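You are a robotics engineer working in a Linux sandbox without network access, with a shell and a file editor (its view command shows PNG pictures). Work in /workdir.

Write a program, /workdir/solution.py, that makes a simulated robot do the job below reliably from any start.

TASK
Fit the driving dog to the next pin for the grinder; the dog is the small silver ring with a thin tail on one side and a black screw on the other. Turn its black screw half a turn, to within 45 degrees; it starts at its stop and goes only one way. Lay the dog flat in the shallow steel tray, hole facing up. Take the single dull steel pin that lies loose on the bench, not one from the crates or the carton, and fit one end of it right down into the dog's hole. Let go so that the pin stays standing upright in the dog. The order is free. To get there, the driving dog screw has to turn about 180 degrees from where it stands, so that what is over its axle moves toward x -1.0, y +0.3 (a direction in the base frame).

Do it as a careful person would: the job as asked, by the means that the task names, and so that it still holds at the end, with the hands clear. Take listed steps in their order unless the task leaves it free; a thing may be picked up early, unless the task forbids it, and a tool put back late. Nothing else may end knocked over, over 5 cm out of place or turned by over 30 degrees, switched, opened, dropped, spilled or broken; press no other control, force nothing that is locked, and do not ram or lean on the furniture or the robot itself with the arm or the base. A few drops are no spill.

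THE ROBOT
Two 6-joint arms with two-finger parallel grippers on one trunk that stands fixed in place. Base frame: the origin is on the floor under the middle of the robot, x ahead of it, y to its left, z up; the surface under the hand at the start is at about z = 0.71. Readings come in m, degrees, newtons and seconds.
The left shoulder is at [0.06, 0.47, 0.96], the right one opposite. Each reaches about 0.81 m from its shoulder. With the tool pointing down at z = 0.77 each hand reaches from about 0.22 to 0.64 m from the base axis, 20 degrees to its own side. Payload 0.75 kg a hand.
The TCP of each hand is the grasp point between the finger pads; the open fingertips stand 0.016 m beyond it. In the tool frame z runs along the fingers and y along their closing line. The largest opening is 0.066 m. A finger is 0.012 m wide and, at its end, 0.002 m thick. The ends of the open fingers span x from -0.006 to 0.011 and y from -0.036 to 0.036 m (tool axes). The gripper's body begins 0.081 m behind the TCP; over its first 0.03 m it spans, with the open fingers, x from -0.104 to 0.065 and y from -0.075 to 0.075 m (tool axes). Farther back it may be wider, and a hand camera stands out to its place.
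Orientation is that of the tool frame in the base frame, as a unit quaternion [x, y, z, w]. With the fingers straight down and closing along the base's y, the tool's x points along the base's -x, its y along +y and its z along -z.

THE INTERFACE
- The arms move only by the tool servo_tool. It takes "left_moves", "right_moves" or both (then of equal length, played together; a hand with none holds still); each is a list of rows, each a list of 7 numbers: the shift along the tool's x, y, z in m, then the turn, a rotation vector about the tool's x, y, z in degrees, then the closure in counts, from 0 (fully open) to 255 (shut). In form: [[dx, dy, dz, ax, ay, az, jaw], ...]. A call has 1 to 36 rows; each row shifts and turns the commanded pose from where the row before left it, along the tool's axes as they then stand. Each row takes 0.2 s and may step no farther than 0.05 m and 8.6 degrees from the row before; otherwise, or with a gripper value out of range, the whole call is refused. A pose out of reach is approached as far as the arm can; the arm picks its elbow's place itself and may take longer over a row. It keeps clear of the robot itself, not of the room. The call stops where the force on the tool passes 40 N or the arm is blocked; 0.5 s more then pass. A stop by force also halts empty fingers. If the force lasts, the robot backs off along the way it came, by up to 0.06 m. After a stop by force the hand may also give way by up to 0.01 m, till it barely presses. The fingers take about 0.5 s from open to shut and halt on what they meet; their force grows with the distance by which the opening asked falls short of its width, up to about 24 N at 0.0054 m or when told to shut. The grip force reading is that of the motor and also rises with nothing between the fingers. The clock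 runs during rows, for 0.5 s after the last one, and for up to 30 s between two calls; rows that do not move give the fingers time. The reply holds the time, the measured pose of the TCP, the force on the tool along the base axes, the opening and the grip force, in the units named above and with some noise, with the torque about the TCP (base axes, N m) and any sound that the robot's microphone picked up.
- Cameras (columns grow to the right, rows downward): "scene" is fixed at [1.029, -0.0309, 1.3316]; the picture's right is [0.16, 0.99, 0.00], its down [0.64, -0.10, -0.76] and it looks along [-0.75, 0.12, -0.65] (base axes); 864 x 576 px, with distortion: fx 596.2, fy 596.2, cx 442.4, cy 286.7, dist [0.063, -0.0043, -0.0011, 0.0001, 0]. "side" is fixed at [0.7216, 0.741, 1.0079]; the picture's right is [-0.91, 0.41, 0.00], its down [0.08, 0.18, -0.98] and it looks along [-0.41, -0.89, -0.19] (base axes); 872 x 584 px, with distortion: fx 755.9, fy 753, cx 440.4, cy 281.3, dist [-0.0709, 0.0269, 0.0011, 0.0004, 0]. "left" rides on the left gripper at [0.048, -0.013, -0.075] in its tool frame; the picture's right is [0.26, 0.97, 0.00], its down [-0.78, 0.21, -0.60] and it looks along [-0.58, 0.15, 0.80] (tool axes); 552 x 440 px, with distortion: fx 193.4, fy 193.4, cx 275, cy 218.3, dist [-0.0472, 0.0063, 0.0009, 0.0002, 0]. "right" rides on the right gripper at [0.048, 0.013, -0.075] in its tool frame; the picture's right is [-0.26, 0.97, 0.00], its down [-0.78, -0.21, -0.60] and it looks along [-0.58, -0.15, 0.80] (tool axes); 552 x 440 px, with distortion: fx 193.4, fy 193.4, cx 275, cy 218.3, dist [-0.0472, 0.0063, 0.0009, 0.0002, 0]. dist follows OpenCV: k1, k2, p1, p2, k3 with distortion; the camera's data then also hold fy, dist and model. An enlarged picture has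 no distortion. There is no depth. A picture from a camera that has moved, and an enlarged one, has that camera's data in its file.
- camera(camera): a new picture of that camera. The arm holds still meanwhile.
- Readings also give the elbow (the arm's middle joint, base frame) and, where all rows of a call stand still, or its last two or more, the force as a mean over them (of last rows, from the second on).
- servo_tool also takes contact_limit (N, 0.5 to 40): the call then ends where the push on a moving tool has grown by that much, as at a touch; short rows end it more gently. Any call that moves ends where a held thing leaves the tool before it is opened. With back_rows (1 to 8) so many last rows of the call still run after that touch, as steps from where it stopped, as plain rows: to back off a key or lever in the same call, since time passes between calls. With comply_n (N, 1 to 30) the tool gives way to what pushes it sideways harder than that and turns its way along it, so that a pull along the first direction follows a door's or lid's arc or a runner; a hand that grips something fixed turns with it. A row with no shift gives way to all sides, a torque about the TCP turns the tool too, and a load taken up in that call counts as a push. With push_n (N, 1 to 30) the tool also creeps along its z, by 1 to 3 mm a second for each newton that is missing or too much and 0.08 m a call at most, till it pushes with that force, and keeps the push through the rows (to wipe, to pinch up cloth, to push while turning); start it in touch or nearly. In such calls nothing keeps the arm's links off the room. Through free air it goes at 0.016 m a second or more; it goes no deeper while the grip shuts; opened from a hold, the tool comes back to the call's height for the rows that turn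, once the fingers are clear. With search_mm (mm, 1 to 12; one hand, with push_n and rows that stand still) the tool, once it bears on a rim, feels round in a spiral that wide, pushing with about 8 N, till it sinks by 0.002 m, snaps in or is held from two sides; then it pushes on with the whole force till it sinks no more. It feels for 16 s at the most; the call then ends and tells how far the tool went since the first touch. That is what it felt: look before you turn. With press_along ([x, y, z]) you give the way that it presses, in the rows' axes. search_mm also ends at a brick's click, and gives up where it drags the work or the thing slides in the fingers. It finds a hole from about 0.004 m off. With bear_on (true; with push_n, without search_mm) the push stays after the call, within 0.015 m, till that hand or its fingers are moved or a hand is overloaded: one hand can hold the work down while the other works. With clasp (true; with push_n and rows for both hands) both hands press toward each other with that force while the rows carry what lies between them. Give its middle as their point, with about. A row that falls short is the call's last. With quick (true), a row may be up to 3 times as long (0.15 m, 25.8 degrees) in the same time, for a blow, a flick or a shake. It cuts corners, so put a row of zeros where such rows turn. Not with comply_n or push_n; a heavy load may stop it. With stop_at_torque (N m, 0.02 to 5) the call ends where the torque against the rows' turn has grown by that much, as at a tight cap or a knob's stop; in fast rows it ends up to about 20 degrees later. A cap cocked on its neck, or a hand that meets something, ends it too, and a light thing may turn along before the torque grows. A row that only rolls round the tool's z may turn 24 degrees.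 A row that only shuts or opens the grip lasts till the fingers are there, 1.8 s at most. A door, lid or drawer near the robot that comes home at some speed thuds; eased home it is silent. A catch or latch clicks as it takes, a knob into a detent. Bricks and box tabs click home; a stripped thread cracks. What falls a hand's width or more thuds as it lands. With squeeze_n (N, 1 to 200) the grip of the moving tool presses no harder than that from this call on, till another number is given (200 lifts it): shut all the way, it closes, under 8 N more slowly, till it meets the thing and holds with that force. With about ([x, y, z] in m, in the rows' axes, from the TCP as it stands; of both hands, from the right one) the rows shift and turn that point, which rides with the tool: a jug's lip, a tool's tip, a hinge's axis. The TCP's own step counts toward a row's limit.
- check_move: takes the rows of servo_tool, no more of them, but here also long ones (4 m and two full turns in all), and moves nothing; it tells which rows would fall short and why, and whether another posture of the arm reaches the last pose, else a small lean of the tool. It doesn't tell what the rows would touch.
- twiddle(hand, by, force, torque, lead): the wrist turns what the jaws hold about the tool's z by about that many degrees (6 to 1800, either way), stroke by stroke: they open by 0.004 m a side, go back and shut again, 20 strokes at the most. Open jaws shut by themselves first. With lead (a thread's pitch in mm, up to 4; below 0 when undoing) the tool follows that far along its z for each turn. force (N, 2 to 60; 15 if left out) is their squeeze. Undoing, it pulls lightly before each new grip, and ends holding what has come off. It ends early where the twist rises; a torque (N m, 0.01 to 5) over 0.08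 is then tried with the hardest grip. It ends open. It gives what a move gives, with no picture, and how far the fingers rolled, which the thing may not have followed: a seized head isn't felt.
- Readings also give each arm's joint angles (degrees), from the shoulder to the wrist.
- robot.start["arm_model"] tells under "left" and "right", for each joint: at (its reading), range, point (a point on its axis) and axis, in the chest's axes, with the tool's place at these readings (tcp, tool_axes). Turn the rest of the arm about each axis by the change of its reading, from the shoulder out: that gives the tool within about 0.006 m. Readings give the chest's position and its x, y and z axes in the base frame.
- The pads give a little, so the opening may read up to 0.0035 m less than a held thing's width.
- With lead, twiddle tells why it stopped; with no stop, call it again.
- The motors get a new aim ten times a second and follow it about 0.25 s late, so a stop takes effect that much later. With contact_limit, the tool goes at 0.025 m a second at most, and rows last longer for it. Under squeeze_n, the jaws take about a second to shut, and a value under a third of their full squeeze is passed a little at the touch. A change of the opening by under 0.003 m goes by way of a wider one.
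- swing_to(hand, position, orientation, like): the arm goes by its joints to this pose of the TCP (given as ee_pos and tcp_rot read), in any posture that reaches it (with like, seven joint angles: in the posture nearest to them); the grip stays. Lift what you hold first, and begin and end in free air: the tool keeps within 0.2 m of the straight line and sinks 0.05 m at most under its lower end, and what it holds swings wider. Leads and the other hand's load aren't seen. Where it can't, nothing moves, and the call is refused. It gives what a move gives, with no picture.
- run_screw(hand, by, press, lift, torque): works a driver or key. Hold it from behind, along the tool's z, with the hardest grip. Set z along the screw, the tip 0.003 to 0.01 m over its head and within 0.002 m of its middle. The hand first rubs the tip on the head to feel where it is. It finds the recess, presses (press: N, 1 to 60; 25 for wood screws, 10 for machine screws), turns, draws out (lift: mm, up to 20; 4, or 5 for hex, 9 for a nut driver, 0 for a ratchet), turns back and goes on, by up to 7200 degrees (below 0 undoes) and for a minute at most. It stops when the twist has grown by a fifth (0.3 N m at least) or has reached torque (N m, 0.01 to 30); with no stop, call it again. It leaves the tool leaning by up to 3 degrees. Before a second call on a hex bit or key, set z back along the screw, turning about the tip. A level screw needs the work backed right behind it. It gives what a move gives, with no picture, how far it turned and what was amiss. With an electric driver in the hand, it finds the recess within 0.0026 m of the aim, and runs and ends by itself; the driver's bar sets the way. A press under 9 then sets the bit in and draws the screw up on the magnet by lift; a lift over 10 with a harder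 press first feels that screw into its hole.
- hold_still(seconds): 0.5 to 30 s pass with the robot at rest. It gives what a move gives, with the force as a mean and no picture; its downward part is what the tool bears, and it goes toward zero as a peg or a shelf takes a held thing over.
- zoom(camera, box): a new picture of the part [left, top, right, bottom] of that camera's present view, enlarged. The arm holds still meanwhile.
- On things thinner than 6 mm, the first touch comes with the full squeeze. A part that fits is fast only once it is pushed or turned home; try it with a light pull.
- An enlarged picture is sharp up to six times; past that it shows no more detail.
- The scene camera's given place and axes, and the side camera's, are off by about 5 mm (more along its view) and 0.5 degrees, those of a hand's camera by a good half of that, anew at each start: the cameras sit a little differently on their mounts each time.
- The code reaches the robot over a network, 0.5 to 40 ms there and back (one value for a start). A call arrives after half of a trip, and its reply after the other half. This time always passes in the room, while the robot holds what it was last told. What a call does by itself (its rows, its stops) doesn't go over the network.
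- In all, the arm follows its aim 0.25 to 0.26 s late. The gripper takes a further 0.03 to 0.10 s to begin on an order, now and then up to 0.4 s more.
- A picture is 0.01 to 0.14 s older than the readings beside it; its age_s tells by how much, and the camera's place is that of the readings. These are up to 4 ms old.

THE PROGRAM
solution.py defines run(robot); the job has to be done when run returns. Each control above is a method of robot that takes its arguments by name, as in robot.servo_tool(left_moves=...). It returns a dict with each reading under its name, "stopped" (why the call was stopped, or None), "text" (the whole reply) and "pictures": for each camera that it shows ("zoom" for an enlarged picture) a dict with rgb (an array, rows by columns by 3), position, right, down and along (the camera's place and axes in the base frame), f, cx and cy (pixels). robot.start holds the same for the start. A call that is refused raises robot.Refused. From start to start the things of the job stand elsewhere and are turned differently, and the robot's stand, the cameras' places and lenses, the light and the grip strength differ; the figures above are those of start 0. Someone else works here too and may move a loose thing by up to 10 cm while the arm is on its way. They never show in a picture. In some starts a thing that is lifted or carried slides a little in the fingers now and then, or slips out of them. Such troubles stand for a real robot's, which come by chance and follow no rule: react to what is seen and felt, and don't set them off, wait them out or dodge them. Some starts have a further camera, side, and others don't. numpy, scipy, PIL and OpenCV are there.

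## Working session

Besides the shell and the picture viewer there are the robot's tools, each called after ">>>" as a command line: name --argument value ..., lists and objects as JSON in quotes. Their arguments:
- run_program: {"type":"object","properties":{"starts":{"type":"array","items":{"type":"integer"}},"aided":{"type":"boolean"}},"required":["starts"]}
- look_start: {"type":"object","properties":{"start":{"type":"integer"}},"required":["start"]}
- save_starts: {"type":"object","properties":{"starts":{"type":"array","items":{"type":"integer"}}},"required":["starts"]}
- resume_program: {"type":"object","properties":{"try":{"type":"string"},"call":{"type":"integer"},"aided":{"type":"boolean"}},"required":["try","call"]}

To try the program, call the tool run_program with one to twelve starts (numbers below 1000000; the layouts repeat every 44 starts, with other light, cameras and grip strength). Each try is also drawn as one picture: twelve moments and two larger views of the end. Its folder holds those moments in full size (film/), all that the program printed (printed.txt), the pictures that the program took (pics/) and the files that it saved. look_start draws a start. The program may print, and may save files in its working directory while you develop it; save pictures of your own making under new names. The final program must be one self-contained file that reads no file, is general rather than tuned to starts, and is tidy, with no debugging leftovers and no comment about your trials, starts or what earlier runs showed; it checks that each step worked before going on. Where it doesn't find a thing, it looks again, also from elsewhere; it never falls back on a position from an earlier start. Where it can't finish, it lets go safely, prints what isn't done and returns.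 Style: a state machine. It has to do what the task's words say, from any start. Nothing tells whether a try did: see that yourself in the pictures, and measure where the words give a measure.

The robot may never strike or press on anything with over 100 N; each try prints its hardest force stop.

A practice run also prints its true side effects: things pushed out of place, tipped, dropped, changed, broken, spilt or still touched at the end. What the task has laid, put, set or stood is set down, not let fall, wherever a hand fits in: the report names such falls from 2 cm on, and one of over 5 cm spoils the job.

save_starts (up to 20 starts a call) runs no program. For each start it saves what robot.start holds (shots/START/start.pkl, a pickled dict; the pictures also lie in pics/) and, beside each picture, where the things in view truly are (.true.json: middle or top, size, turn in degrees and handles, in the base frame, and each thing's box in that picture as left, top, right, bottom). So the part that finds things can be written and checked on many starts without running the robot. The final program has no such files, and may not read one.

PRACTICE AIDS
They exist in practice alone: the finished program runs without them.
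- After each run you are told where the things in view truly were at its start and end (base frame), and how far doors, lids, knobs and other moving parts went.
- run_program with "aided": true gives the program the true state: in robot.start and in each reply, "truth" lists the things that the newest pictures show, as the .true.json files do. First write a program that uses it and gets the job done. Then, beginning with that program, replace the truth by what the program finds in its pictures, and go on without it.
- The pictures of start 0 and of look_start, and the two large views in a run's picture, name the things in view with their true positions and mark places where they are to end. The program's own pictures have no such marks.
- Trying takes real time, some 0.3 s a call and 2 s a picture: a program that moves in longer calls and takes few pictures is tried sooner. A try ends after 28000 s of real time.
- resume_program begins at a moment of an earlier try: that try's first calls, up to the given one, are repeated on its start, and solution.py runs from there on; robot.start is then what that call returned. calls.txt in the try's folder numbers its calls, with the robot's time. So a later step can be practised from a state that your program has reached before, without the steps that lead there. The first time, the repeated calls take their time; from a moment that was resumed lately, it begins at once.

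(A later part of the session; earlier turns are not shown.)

>>> run_program --starts '[224,225,226,227,228,229,230,231,232,233,234,235]'

```text
start 224: the program ran to its end; ended at 301 s after 126 calls; force stops 0; side effects: none; picture: runs/063_start224/film.png
truly, at the start (base frame, m): driving dog screw middle [0.312, -0.046, 0.717], turned to 0.0 degrees (shut 0.0, open 450.0); driving dog middle [0.312, -0.002, 0.717], turned -89.0 degrees; steel tray top [0.556, -0.002, 0.713], turned -171.0 degrees; unground steel pin middle [0.368, -0.128, 0.716], turned -36.0 degrees; driving dog bore top [0.312, -0.018, 0.71], turned -109.0 degrees; steel tray middle [0.556, -0.002, 0.722], turned -171.0 degrees; red reject bin middle [0.63, -0.44, 0.772], turned -90.0 degrees; rubber stamp middle [0.75, -0.07, 0.749], turned 90.0 degrees; supplies drawer middle [0.415, 0.35, 0.607], slid to 0.0 (shut 0.0, open 0.3); index card middle [0.74, -0.21, 0.711], turned -90.0 degrees
truly, at the end (base frame, m): driving dog screw middle [0.506, -0.046, 0.721], turned to 180.8 degrees (shut 0.0, open 450.0); driving dog middle [0.504, -0.001, 0.721], turned -87.0 degrees; steel tray top [0.556, -0.002, 0.713], turned -171.0 degrees; unground steel pin middle [0.505, -0.017, 0.789], turned 53.0 degrees; driving dog bore top [0.505, -0.017, 0.714], turned -107.0 degrees; red reject bin middle [0.63, -0.44, 0.772], turned -90.0 degrees; grey pin crate middle [0.668, 0.689, 0.858], turned 97.0 degrees
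truly, parts that move: driving dog screw turns from 0 (shut) to 450 (open) degrees: 0 at the start, 0 to 180.8 on the way, 180.8 at the end; supplies drawer slides from 0 (shut) to 300 (open) mm: 0 at the start, 0 to 0 on the way, 0 at the end; screw tip slides from 0 (shut) to 1 (open) mm: 0.5 at the start, 0.5 to 0.5 on the way, 0.5 at the end; comparator plunger slides from 0 (shut) to 5 (open) mm: -0 at the start, -0 to -0 on the way, -0 at the end; comparator arm turns from 0 (shut) to 100 (open) degrees: 100 at the start, 100 to 100 on the way, 100 at the end
Done: the screw is turned by 180 degrees and the pin stands in the dog, in the tray.

start 225: the program ran to its end; ended at 362 s after 169 calls; force stops 0; side effects: none; picture: runs/063_start225/film.png
truly, at the start (base frame, m): driving dog screw middle [0.287, 0.026, 0.717], turned to 0.0 degrees (shut 0.0, open 450.0); driving dog middle [0.282, -0.018, 0.717], turned 84.0 degrees; steel tray top [0.569, -0.139, 0.713], turned -141.0 degrees; unground steel pin middle [0.344, -0.149, 0.716], turned -119.0 degrees; driving dog bore top [0.284, -0.002, 0.71], turned 64.0 degrees; steel tray middle [0.569, -0.139, 0.722], turned -141.0 degrees; tool drawer middle [0.415, -0.2, 0.607], slid to 0.0 (shut 0.0, open 0.3)
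truly, at the end (base frame, m): driving dog screw middle [0.55, -0.133, 0.721], turned to 180.2 degrees (shut 0.0, open 450.0); driving dog middle [0.541, -0.177, 0.721], turned 79.0 degrees; steel tray top [0.569, -0.139, 0.713], turned -141.0 degrees; unground steel pin middle [0.544, -0.161, 0.789], turned -72.0 degrees; driving dog bore top [0.544, -0.161, 0.714], turned 59.0 degrees; red reject bin middle [0.63, -0.49, 0.772], turned -90.0 degrees; grey pin crate middle [0.668, 0.639, 0.858], turned 97.0 degrees; lower grey crate middle [0.668, 0.639, 0.761], turned 97.0 degrees; steel tray middle [0.569, -0.139, 0.722], turned -141.0 degrees
truly, parts that move: driving dog screw turns from 0 (shut) to 450 (open) degrees: 0 at the start, 0 to 180.2 on the way, 180.2 at the end; tool drawer slides from 0 (shut) to 300 (open) mm: 0 at the start, 0 to 0 on the way, 0 at the end; supplies drawer slides from 0 (shut) to 300 (open) mm: 0 at the start, 0 to 0 on the way, 0 at the end; screw tip slides from 0 (shut) to 1 (open) mm: 0.5 at the start, 0.5 to 0.5 on the way, 0.5 at the end; comparator plunger slides from 0 (shut) to 5 (open) mm: -0 at the start, -0 to -0 on the way, -0 at the end; comparator arm turns from 0 (shut) to 100 (open) degrees: 100 at the start, 100 to 100 on the way, 100 at the end
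GRIP: the dog doesn't show where it was
Done: the screw is turned by 180 degrees and the pin stands in the dog, in the tray.

start 226: the program ran to its end; ended at 299 s after 126 calls; force stops 0; side effects: none; picture: runs/063_start226/film.png
truly, at the start (base frame, m): driving dog screw middle [0.301, -0.137, 0.717], turned to 0.0 degrees (shut 0.0, open 450.0); driving dog middle [0.311, -0.093, 0.717], turned -102.0 degrees; steel tray top [0.542, -0.025, 0.713], turned 130.0 degrees; unground steel pin middle [0.331, -0.262, 0.716], turned 59.0 degrees; driving dog bore top [0.307, -0.109, 0.71], turned -122.0 degrees; steel tray middle [0.542, -0.025, 0.722], turned 130.0 degrees; tool drawer middle [0.415, -0.15, 0.607], slid to 0.0 (shut 0.0, open 0.3); rubber stamp middle [0.75, -0.07, 0.749], turned 90.0 degrees; red reject bin middle [0.63, -0.44, 0.772], turned -90.0 degrees; index card middle [0.74, -0.21, 0.711], turned -90.0 degrees
truly, at the end (base frame, m): driving dog screw middle [0.539, -0.038, 0.721], turned to 180.2 degrees (shut 0.0, open 450.0); driving dog middle [0.509, -0.005, 0.721], turned -48.0 degrees; steel tray top [0.542, -0.025, 0.713], turned 130.0 degrees; unground steel pin middle [0.52, -0.017, 0.789], turned 147.0 degrees; driving dog bore top [0.52, -0.017, 0.714], turned -68.0 degrees; red reject bin middle [0.63, -0.44, 0.772], turned -90.0 degrees; grey pin crate middle [0.668, 0.689, 0.858], turned 97.0 degrees
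truly, parts that move: driving dog screw turns from 0 (shut) to 450 (open) degrees: 0 at the start, 0 to 180.2 on the way, 180.2 at the end; tool drawer slides from 0 (shut) to 300 (open) mm: 0 at the start, 0 to 0 on the way, 0 at the end; screw tip slides from 0 (shut) to 1 (open) mm: 0.5 at the start, 0.5 to 0.5 on the way, 0.5 at the end; comparator arm turns from 0 (shut) to 100 (open) degrees: 100 at the start, 100 to 100 on the way, 100 at the end
Done: the screw is turned by 180 degrees and the pin stands in the dog, in the tray.

start 227: the program ran to its end; ended at 391 s after 166 calls; force stops 0; side effects: none; picture: runs/063_start227/film.png
truly, at the start (base frame, m): driving dog screw middle [0.418, 0.019, 0.717], turned to 0.0 degrees (shut 0.0, open 450.0); driving dog middle [0.386, -0.013, 0.717], turned 45.0 degrees; steel tray top [0.596, 0.0, 0.713], turned -107.0 degrees; unground steel pin middle [0.382, -0.183, 0.716], turned 44.0 degrees; driving dog bore top [0.398, -0.001, 0.71], turned 25.0 degrees; steel tray middle [0.596, 0.0, 0.722], turned -107.0 degrees; red reject bin middle [0.63, -0.39, 0.772], turned -90.0 degrees; index card middle [0.74, -0.16, 0.711], turned -90.0 degrees; rubber stamp middle [0.75, -0.02, 0.749], turned 90.0 degrees; comparator plunger middle [0.861, 0.18, 0.879], slid to -0.0 (shut 0.0, open 0.005)
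truly, at the end (base frame, m): driving dog screw middle [0.571, 0.006, 0.721], turned to 181.1 degrees (shut 0.0, open 450.0); driving dog middle [0.56, -0.038, 0.721], turned 76.0 degrees; steel tray top [0.596, 0.0, 0.713], turned -107.0 degrees; unground steel pin middle [0.564, -0.022, 0.789], turned 118.0 degrees; driving dog bore top [0.564, -0.022, 0.714], turned 56.0 degrees; red reject bin middle [0.63, -0.39, 0.772], turned -90.0 degrees; grey pin crate middle [0.668, 0.739, 0.858], turned 97.0 degrees
truly, parts that move: driving dog screw turns from 0 (shut) to 450 (open) degrees: 0 at the start, 0 to 181.2 on the way, 181.1 at the end; comparator plunger slides from 0 (shut) to 5 (open) mm: -0 at the start, -0 to -0 on the way, -0 at the end; screw tip slides from 0 (shut) to 1 (open) mm: 0.5 at the start, 0.5 to 0.5 on the way, 0.5 at the end; comparator arm turns from 0 (shut) to 100 (open) degrees: 100 at the start, 100 to 100 on the way, 100 at the end
SEAT: the pin has not gone down the hole
Done: the screw is turned by 180 degrees and the pin stands in the dog, in the tray.

start 228: the program ran to its end; ended at 435 s after 193 calls; force stops 0; side effects: none; picture: runs/063_start228/film.png
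truly, at the start (base frame, m): driving dog screw middle [0.36, 0.081, 0.717], turned to 0.0 degrees (shut 0.0, open 450.0); driving dog middle [0.364, 0.126, 0.717], turned -96.0 degrees; steel tray top [0.604, 0.175, 0.713], turned 155.0 degrees; unground steel pin middle [0.486, -0.025, 0.716], turned -135.0 degrees; driving dog bore top [0.363, 0.11, 0.71], turned -116.0 degrees; steel tray middle [0.604, 0.175, 0.722], turned 155.0 degrees; rubber stamp middle [0.721, 0.41, 0.749], turned 135.0 degrees; tool drawer middle [0.541, 0.116, 0.607], slid to 0.0 (shut 0.0, open 0.3); comparator plunger middle [0.658, 0.63, 0.879], slid to -0.0 (shut 0.0, open 0.005)
truly, at the end (base frame, m): driving dog screw middle [0.606, 0.156, 0.721], turned to 179.2 degrees (shut 0.0, open 450.0); driving dog middle [0.567, 0.177, 0.721], turned -29.0 degrees; steel tray top [0.604, 0.175, 0.713], turned 155.0 degrees; unground steel pin middle [0.581, 0.17, 0.789], turned 10.0 degrees; driving dog bore top [0.581, 0.169, 0.714], turned -49.0 degrees; comparator plunger middle [0.658, 0.63, 0.879], slid to -0.0 (shut 0.0, open 0.005); comparator arm middle [0.7, 0.672, 0.867], turned to 100.0 degrees (shut 0.0, open 100.0); rubber stamp middle [0.721, 0.41, 0.749], turned 135.0 degrees; steel tray middle [0.604, 0.175, 0.722], turned 155.0 degrees
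truly, parts that move: driving dog screw turns from 0 (shut) to 450 (open) degrees: 0 at the start, 0 to 179.3 on the way, 179.2 at the end; tool drawer slides from 0 (shut) to 300 (open) mm: 0 at the start, 0 to 0 on the way, 0 at the end; comparator plunger slides from 0 (shut) to 5 (open) mm: -0 at the start, -0 to -0 on the way, -0 at the end; screw tip slides from 0 (shut) to 1 (open) mm: 0.5 at the start, 0.5 to 0.5 on the way, 0.5 at the end; comparator arm turns from 0 (shut) to 100 (open) degrees: 100 at the start, 100 to 100 on the way, 100 at the end
GRIP: the dog doesn't show where it was
GRIP: the left arm was stopped: stopped in row 9 (left hand): the held thing left the tool; the commanded pose is now the measured one
Done: the screw is turned by 180 degrees and the pin stands in the dog, in the tray.

start 229: the program ran to its end; ended at 366 s after 160 calls; force stops 0; side effects: none; picture: runs/063_start229/film.png
truly, at the start (base frame, m): driving dog screw middle [0.402, 0.004, 0.717], turned to 0.0 degrees (shut 0.0, open 450.0); driving dog middle [0.443, 0.021, 0.717], turned -157.0 degrees; steel tray top [0.642, 0.212, 0.713], turned -136.0 degrees; unground steel pin middle [0.593, -0.116, 0.716], turned -75.0 degrees; driving dog bore top [0.428, 0.015, 0.71], turned -177.0 degrees; steel tray middle [0.642, 0.212, 0.722], turned -136.0 degrees; supplies drawer middle [0.259, 0.399, 0.607], slid to 0.0 (shut 0.0, open 0.3); rubber stamp middle [0.792, 0.339, 0.749], turned 135.0 degrees; tool drawer middle [0.612, 0.046, 0.607], slid to 0.0 (shut 0.0, open 0.3)
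truly, at the end (base frame, m): driving dog screw middle [0.642, 0.176, 0.721], turned to 181.3 degrees (shut 0.0, open 450.0); driving dog middle [0.599, 0.19, 0.721], turned -18.0 degrees; steel tray top [0.642, 0.212, 0.713], turned -136.0 degrees; unground steel pin middle [0.614, 0.185, 0.789], turned -151.0 degrees; driving dog bore top [0.615, 0.185, 0.714], turned -38.0 degrees; comparator arm middle [0.771, 0.601, 0.867], turned to 100.0 degrees (shut 0.0, open 100.0); steel tray middle [0.642, 0.212, 0.722], turned -136.0 degrees
truly, parts that move: driving dog screw turns from 0 (shut) to 450 (open) degrees: 0 at the start, 0 to 181.3 on the way, 181.3 at the end; supplies drawer slides from 0 (shut) to 300 (open) mm: 0 at the start, 0 to 0 on the way, 0 at the end; tool drawer slides from 0 (shut) to 300 (open) mm: 0 at the start, 0 to 0 on the way, 0 at the end; screw tip slides from 0 (shut) to 1 (open) mm: 0.5 at the start, 0.5 to 0.5 on the way, 0.5 at the end; comparator arm turns from 0 (shut) to 100 (open) degrees: 100 at the start, 100 to 100 on the way, 100 at the end; comparator plunger slides from 0 (shut) to 5 (open) mm: -0 at the start, -0 to -0 on the way, -0 at the end
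Done: the screw is turned by 180 degrees and the pin stands in the dog, in the tray.

start 230: the program ran to its end; ended at 304 s after 127 calls; force stops 0; side effects: none; picture: runs/063_start230/film.png
truly, at the start (base frame, m): driving dog screw middle [0.278, 0.078, 0.717], turned to 0.0 degrees (shut 0.0, open 450.0); driving dog middle [0.267, 0.034, 0.717], turned 76.0 degrees; steel tray top [0.519, 0.03, 0.713], turned 91.0 degrees; unground steel pin middle [0.429, -0.178, 0.716], turned -4.0 degrees; driving dog bore top [0.271, 0.05, 0.71], turned 56.0 degrees; steel tray middle [0.519, 0.03, 0.722], turned 91.0 degrees; tool drawer middle [0.415, -0.15, 0.607], slid to 0.0 (shut 0.0, open 0.3); supplies drawer middle [0.415, 0.35, 0.607], slid to 0.0 (shut 0.0, open 0.3)
truly, at the end (base frame, m): driving dog screw middle [0.546, -0.008, 0.721], turned to 180.2 degrees (shut 0.0, open 450.0); driving dog middle [0.507, -0.029, 0.721], turned 29.0 degrees; steel tray top [0.519, 0.03, 0.713], turned 91.0 degrees; unground steel pin middle [0.521, -0.021, 0.789], turned 84.0 degrees; driving dog bore top [0.521, -0.021, 0.714], turned 9.0 degrees; red reject bin middle [0.63, -0.44, 0.772], turned -90.0 degrees; grey pin crate middle [0.668, 0.689, 0.858], turned 97.0 degrees
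truly, parts that move: driving dog screw turns from 0 (shut) to 450 (open) degrees: 0 at the start, 0 to 180.2 on the way, 180.2 at the end; tool drawer slides from 0 (shut) to 300 (open) mm: 0 at the start, 0 to 0 on the way, 0 at the end; supplies drawer slides from 0 (shut) to 300 (open) mm: 0 at the start, 0 to 0 on the way, 0 at the end; screw tip slides from 0 (shut) to 1 (open) mm: 0.5 at the start, 0.5 to 0.5 on the way, 0.5 at the end; comparator arm turns from 0 (shut) to 100 (open) degrees: 100 at the start, 100 to 100 on the way, 100 at the end
Done: the screw is turned by 180 degrees and the pin stands in the dog, in the tray.

start 231: the program ran to its end; ended at 298 s after 125 calls; force stops 0; side effects: none; picture: runs/063_start231/film.png
truly, at the start (base frame, m): driving dog screw middle [0.423, -0.123, 0.717], turned to 0.0 degrees (shut 0.0, open 450.0); driving dog middle [0.379, -0.125, 0.717], turned 2.0 degrees; steel tray top [0.537, -0.06, 0.713], turned -172.0 degrees; unground steel pin middle [0.325, -0.25, 0.716], turned 32.0 degrees; driving dog bore top [0.395, -0.124, 0.71], turned -18.0 degrees; steel tray middle [0.537, -0.06, 0.722], turned -172.0 degrees; red reject bin middle [0.68, -0.44, 0.772], turned -90.0 degrees; supplies drawer middle [0.465, 0.35, 0.607], slid to 0.0 (shut 0.0, open 0.3); rubber stamp middle [0.8, -0.07, 0.749], turned 90.0 degrees
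truly, at the end (base frame, m): driving dog screw middle [0.534, -0.086, 0.721], turned to 181.0 degrees (shut 0.0, open 450.0); driving dog middle [0.489, -0.088, 0.721], turned 3.0 degrees; steel tray top [0.537, -0.06, 0.713], turned -172.0 degrees; unground steel pin middle [0.506, -0.087, 0.789], turned 72.0 degrees; driving dog bore top [0.506, -0.087, 0.714], turned -17.0 degrees; red reject bin middle [0.68, -0.44, 0.772], turned -90.0 degrees; grey pin crate middle [0.718, 0.689, 0.858], turned 97.0 degrees; supplies drawer middle [0.465, 0.35, 0.607], slid to 0.0 (shut 0.0, open 0.3)
truly, parts that move: driving dog screw turns from 0 (shut) to 450 (open) degrees: 0 at the start, 0 to 181 on the way, 181 at the end; supplies drawer slides from 0 (shut) to 300 (open) mm: 0 at the start, 0 to 0 on the way, 0 at the end; screw tip slides from 0 (shut) to 1 (open) mm: 0.5 at the start, 0.5 to 0.5 on the way, 0.5 at the end; tool drawer slides from 0 (shut) to 300 (open) mm: 0 at the start, 0 to 0 on the way, 0 at the end
Done: the screw is turned by 180 degrees and the pin stands in the dog, in the tray.

start 232: the program ran to its end; ended at 296 s after 127 calls; force stops 0; side effects: none; picture: runs/063_start232/film.png
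truly, at the start (base frame, m): driving dog screw middle [0.319, 0.028, 0.717], turned to 0.0 degrees (shut 0.0, open 450.0); driving dog middle [0.311, -0.016, 0.717], turned 80.0 degrees; steel tray top [0.508, -0.029, 0.713], turned 175.0 degrees; unground steel pin middle [0.238, -0.189, 0.716], turned -97.0 degrees; driving dog bore top [0.314, 0.0, 0.71], turned 60.0 degrees; steel tray middle [0.508, -0.029, 0.722], turned 175.0 degrees; rubber stamp middle [0.75, -0.07, 0.749], turned 90.0 degrees; index card middle [0.74, -0.21, 0.711], turned -90.0 degrees; red reject bin middle [0.63, -0.44, 0.772], turned -90.0 degrees
truly, at the end (base frame, m): driving dog screw middle [0.535, -0.021, 0.721], turned to 180.1 degrees (shut 0.0, open 450.0); driving dog middle [0.491, -0.03, 0.721], turned 11.0 degrees; steel tray top [0.508, -0.029, 0.713], turned 175.0 degrees; unground steel pin middle [0.507, -0.027, 0.789], turned -150.0 degrees; driving dog bore top [0.507, -0.027, 0.714], turned -9.0 degrees; red reject bin middle [0.63, -0.44, 0.772], turned -90.0 degrees; grey pin crate middle [0.668, 0.689, 0.858], turned 97.0 degrees
truly, parts that move: driving dog screw turns from 0 (shut) to 450 (open) degrees: 0 at the start, 0 to 180.1 on the way, 180.1 at the end; screw tip slides from 0 (shut) to 1 (open) mm: 0.5 at the start, 0.5 to 0.5 on the way, 0.5 at the end; tool drawer slides from 0 (shut) to 300 (open) mm: 0 at the start, 0 to 0 on the way, 0 at the end; comparator arm turns from 0 (shut) to 100 (open) degrees: 100 at the start, 100 to 100 on the way, 100 at the end
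Done: the screw is turned by 180 degrees and the pin stands in the dog, in the tray.

start 233: the program ran to its end; ended at 329 s after 138 calls; force stops 0; side effects: none; picture: runs/063_start233/film.png
truly, at the start (base frame, m): driving dog screw middle [0.456, 0.077, 0.717], turned to 0.0 degrees (shut 0.0, open 450.0); driving dog middle [0.431, 0.039, 0.717], turned 57.0 degrees; steel tray top [0.616, -0.174, 0.713], turned -149.0 degrees; unground steel pin middle [0.364, -0.149, 0.716], turned 100.0 degrees; driving dog bore top [0.44, 0.053, 0.71], turned 37.0 degrees; steel tray middle [0.616, -0.174, 0.722], turned -149.0 degrees; tool drawer middle [0.465, -0.2, 0.607], slid to 0.0 (shut 0.0, open 0.3); supplies drawer middle [0.465, 0.3, 0.607], slid to 0.0 (shut 0.0, open 0.3)
truly, at the end (base frame, m): driving dog screw middle [0.613, -0.162, 0.721], turned to 180.2 degrees (shut 0.0, open 450.0); driving dog middle [0.594, -0.202, 0.721], turned 64.0 degrees; steel tray top [0.616, -0.174, 0.713], turned -149.0 degrees; unground steel pin middle [0.601, -0.188, 0.789], turned -145.0 degrees; driving dog bore top [0.601, -0.188, 0.714], turned 44.0 degrees; red reject bin middle [0.68, -0.49, 0.772], turned -90.0 degrees; grey pin crate middle [0.718, 0.639, 0.858], turned 97.0 degrees; steel tray middle [0.616, -0.174, 0.722], turned -149.0 degrees
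truly, parts that move: driving dog screw turns from 0 (shut) to 450 (open) degrees: 0 at the start, 0 to 180.2 on the way, 180.2 at the end; tool drawer slides from 0 (shut) to 300 (open) mm: 0 at the start, 0 to 0 on the way, 0 at the end; supplies drawer slides from 0 (shut) to 300 (open) mm: 0 at the start, 0 to 0 on the way, 0 at the end; screw tip slides from 0 (shut) to 1 (open) mm: 0.5 at the start, 0.5 to 0.5 on the way, 0.5 at the end; comparator arm turns from 0 (shut) to 100 (open) degrees: 100 at the start, 100 to 100 on the way, 100 at the end; comparator plunger slides from 0 (shut) to 5 (open) mm: -0 at the start, -0 to -0 on the way, -0 at the end
Done: the screw is turned by 180 degrees and the pin stands in the dog, in the tray.

start 234: the program ran to its end; ended at 324 s after 142 calls; force stops 0; side effects: none; picture: runs/063_start234/film.png
truly, at the start (base frame, m): driving dog screw middle [0.347, 0.147, 0.717], turned to 0.0 degrees (shut 0.0, open 450.0); driving dog middle [0.303, 0.139, 0.717], turned 9.0 degrees; steel tray top [0.537, 0.041, 0.713], turned 17.0 degrees; unground steel pin middle [0.284, -0.152, 0.716], turned -116.0 degrees; driving dog bore top [0.319, 0.142, 0.71], turned -11.0 degrees; steel tray middle [0.537, 0.041, 0.722], turned 17.0 degrees; supplies drawer middle [0.415, 0.45, 0.607], slid to 0.0 (shut 0.0, open 0.3); rubber stamp middle [0.75, 0.03, 0.749], turned 90.0 degrees; tool drawer middle [0.415, -0.05, 0.607], slid to 0.0 (shut 0.0, open 0.3); comparator arm middle [0.92, 0.23, 0.867], turned to 100.0 degrees (shut 0.0, open 100.0)
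truly, at the end (base frame, m): driving dog screw middle [0.494, -0.013, 0.721], turned to 180.9 degrees (shut 0.0, open 450.0); driving dog middle [0.487, 0.032, 0.721], turned -80.0 degrees; steel tray top [0.537, 0.041, 0.713], turned 17.0 degrees; unground steel pin middle [0.49, 0.016, 0.789], turned -139.0 degrees; driving dog bore top [0.49, 0.015, 0.714], turned -100.0 degrees; red reject bin middle [0.63, -0.34, 0.772], turned -90.0 degrees
truly, parts that move: driving dog screw turns from 0 (shut) to 450 (open) degrees: 0 at the start, 0 to 180.9 on the way, 180.9 at the end; supplies drawer slides from 0 (shut) to 300 (open) mm: 0 at the start, 0 to 0 on the way, 0 at the end; tool drawer slides from 0 (shut) to 300 (open) mm: 0 at the start, 0 to 0 on the way, 0 at the end; comparator arm turns from 0 (shut) to 100 (open) degrees: 100 at the start, 100 to 100 on the way, 100 at the end; screw tip slides from 0 (shut) to 1 (open) mm: 0.5 at the start, 0.5 to 0.5 on the way, 0.5 at the end
GRIP: the dog doesn't show where it was
TURN_SCREW: the free hand can't reach the screw
Done: the screw is turned by 180 degrees and the pin stands in the dog, in the tray.

start 235: the program ran to its end; ended at 330 s after 146 calls; force stops 0; side effects: none; picture: runs/063_start235/film.png
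truly, at the start (base frame, m): driving dog screw middle [0.329, -0.091, 0.717], turned to 0.0 degrees (shut 0.0, open 450.0); driving dog middle [0.289, -0.07, 0.717], turned -27.0 degrees; steel tray top [0.502, -0.071, 0.713], turned 44.0 degrees; unground steel pin middle [0.357, -0.254, 0.716], turned 29.0 degrees; driving dog bore top [0.304, -0.078, 0.71], turned -47.0 degrees; steel tray middle [0.502, -0.071, 0.722], turned 44.0 degrees; red reject bin middle [0.63, -0.49, 0.772], turned -90.0 degrees; supplies drawer middle [0.415, 0.3, 0.607], slid to 0.0 (shut 0.0, open 0.3); rubber stamp middle [0.75, -0.12, 0.749], turned 90.0 degrees
truly, at the end (base frame, m): driving dog screw middle [0.482, -0.07, 0.721], turned to 180.9 degrees (shut 0.0, open 450.0); driving dog middle [0.479, -0.115, 0.721], turned 87.0 degrees; steel tray top [0.502, -0.071, 0.713], turned 44.0 degrees; unground steel pin middle [0.48, -0.099, 0.789], turned 15.0 degrees; driving dog bore top [0.48, -0.099, 0.714], turned 67.0 degrees; red reject bin middle [0.63, -0.49, 0.772], turned -90.0 degrees; grey pin crate middle [0.668, 0.639, 0.858], turned 97.0 degrees; lower grey crate middle [0.668, 0.639, 0.761], turned 97.0 degrees
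truly, parts that move: driving dog screw turns from 0 (shut) to 450 (open) degrees: 0 at the start, 0 to 180.9 on the way, 180.9 at the end; supplies drawer slides from 0 (shut) to 300 (open) mm: 0 at the start, 0 to 0 on the way, 0 at the end; tool drawer slides from 0 (shut) to 300 (open) mm: 0 at the start, 0 to 0 on the way, 0 at the end; screw tip slides from 0 (shut) to 1 (open) mm: 0.5 at the start, 0.5 to 0.5 on the way, 0.5 at the end
Done: the screw is turned by 180 degrees and the pin stands in the dog, in the tray.
```

```bash
cd /workdir; cmp solution.py final_v4.py && cmp solution.py runs/063_start235/solution.py && echo "solution.py is the file that was tried"; python3 - <<'E'
import cv2,numpy as np,glob
tiles=[]
for d in sorted(glob.glob('runs/063_start*')):
    im=cv2.imread(d+'/film.png')[600:1000,20:620]
    im=cv2.resize(im[150:400,100:500],(480,300),interpolation=cv2.INTER_CUBIC)
    cv2.putText(im,d[-3:],(8,24),0,0.8,(255,255,255),2); tiles.append(im)
cv2.imwrite('/tmp/ends063.png',np.vstack([np.hstack(tiles[k:k+4]) for k in (0,4,8)]))
E
```

```text
solution.py is the file that was tried
```

View /tmp/ends063.png

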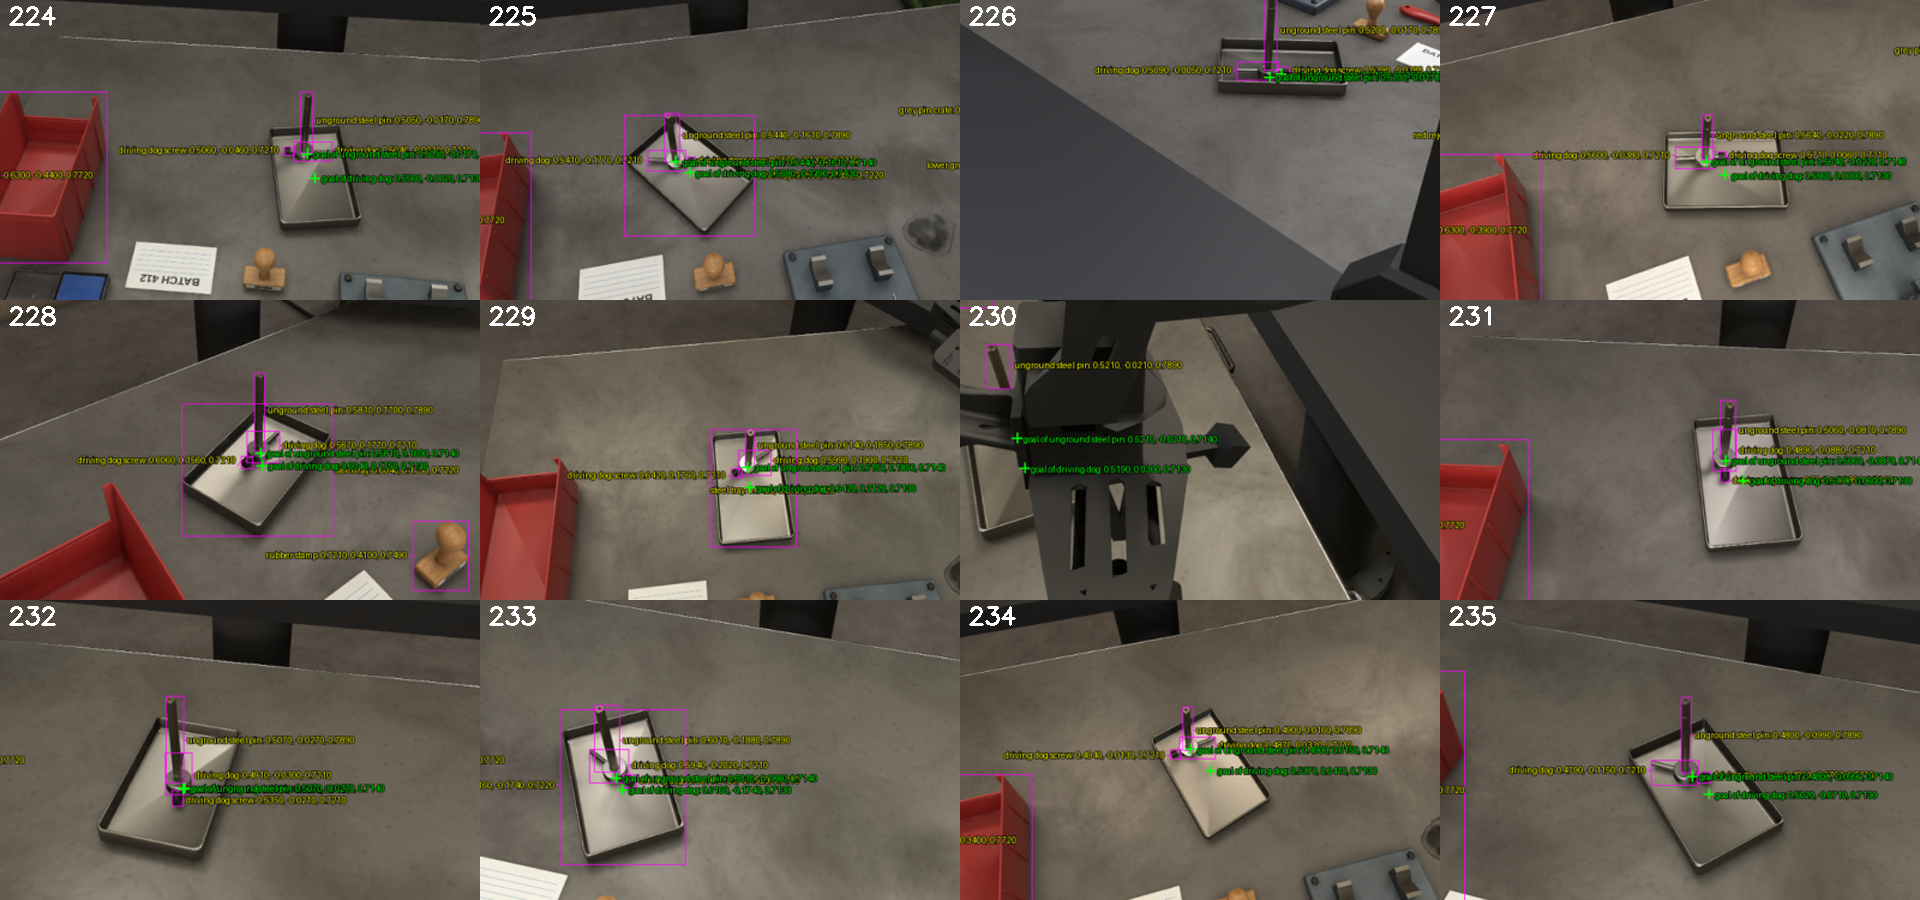

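View /workdir/runs/063_start228/film.png

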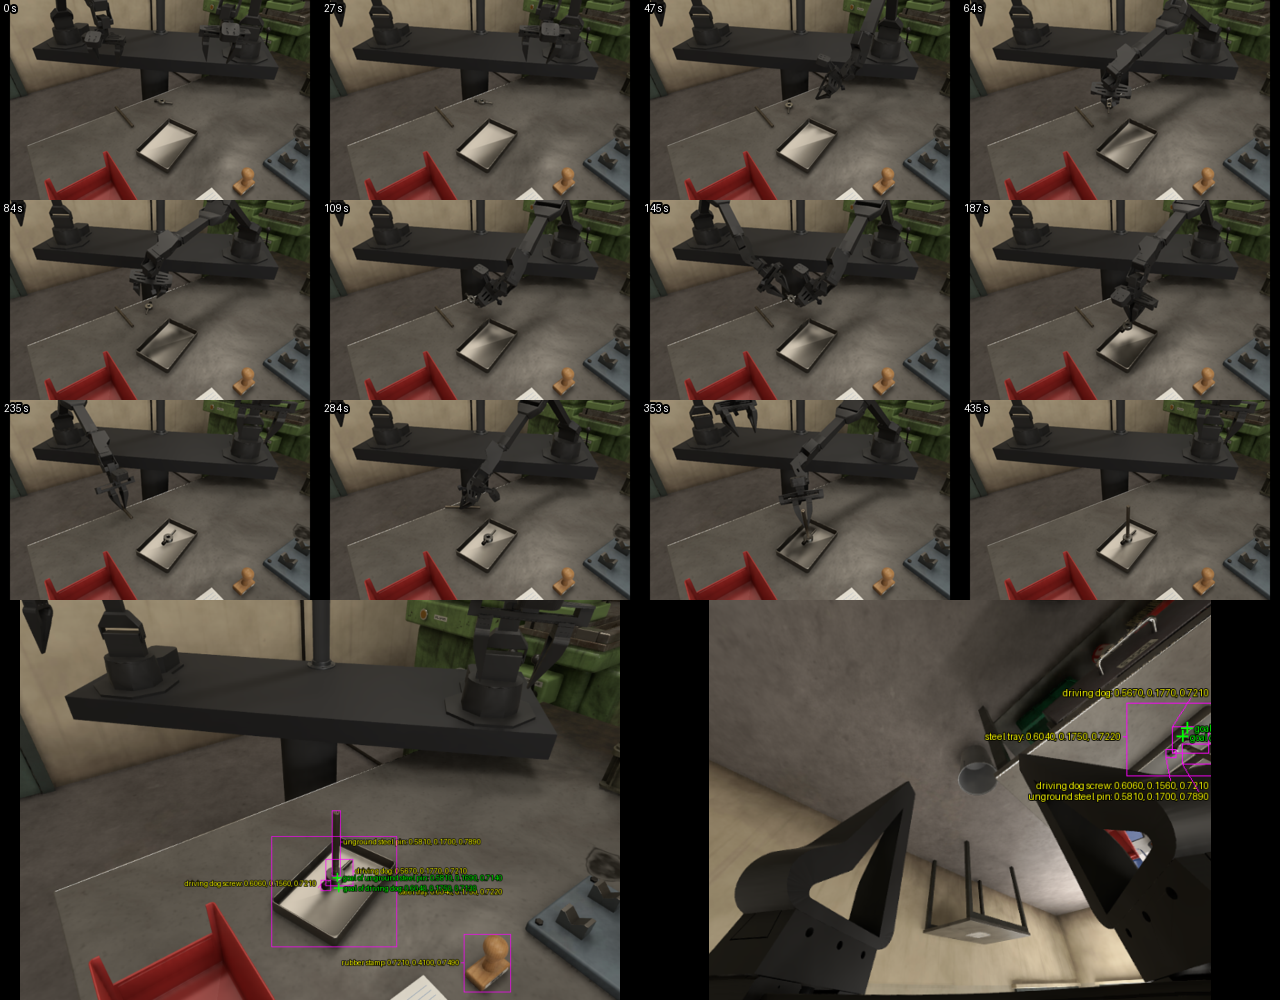

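```bash
cd /workdir; grep -n camera runs/063_start228/calls.txt; sed -n 12,50p runs/063_start228/calls.txt | tr '\n' ';'; echo; cmp solution.py final_v4.py && echo final-in-place
```

```text
3:3 1.4 s camera
21:21 46.8 s camera
37:37 78.6 s camera
12 27.6 s swing_to;13 35.2 s servo_tool;14 35.2 s zoom;15 38.3 s servo_tool;16 40.6 s servo_tool;17 40.6 s zoom;18 43.4 s servo_tool;19 45.5 s servo_tool;20 46.8 s servo_tool;21 46.8 s camera;22 49.4 s zoom;23 53.0 s swing_to;24 58.6 s servo_tool;25 58.6 s zoom;26 61.6 s servo_tool;27 63.9 s servo_tool;28 63.9 s zoom;29 67.4 s servo_tool;30 68.7 s servo_tool;31 70.1 s servo_tool;32 72.7 s servo_tool;33 73.4 s swing_to;34 74.7 s servo_tool;35 77.0 s servo_tool;36 78.6 s servo_tool;37 78.6 s camera;38 81.2 s zoom;39 84.1 s swing_to;40 87.0 s servo_tool;41 87.0 s zoom;42 89.6 s servo_tool;43 92.2 s servo_tool;44 93.7 s servo_tool;45 95.0 s servo_tool;46 95.0 s zoom;47 98.0 s servo_tool;48 99.3 s servo_tool;49 101.4 s servo_tool;50 101.5 s zoom;
final-in-place
```

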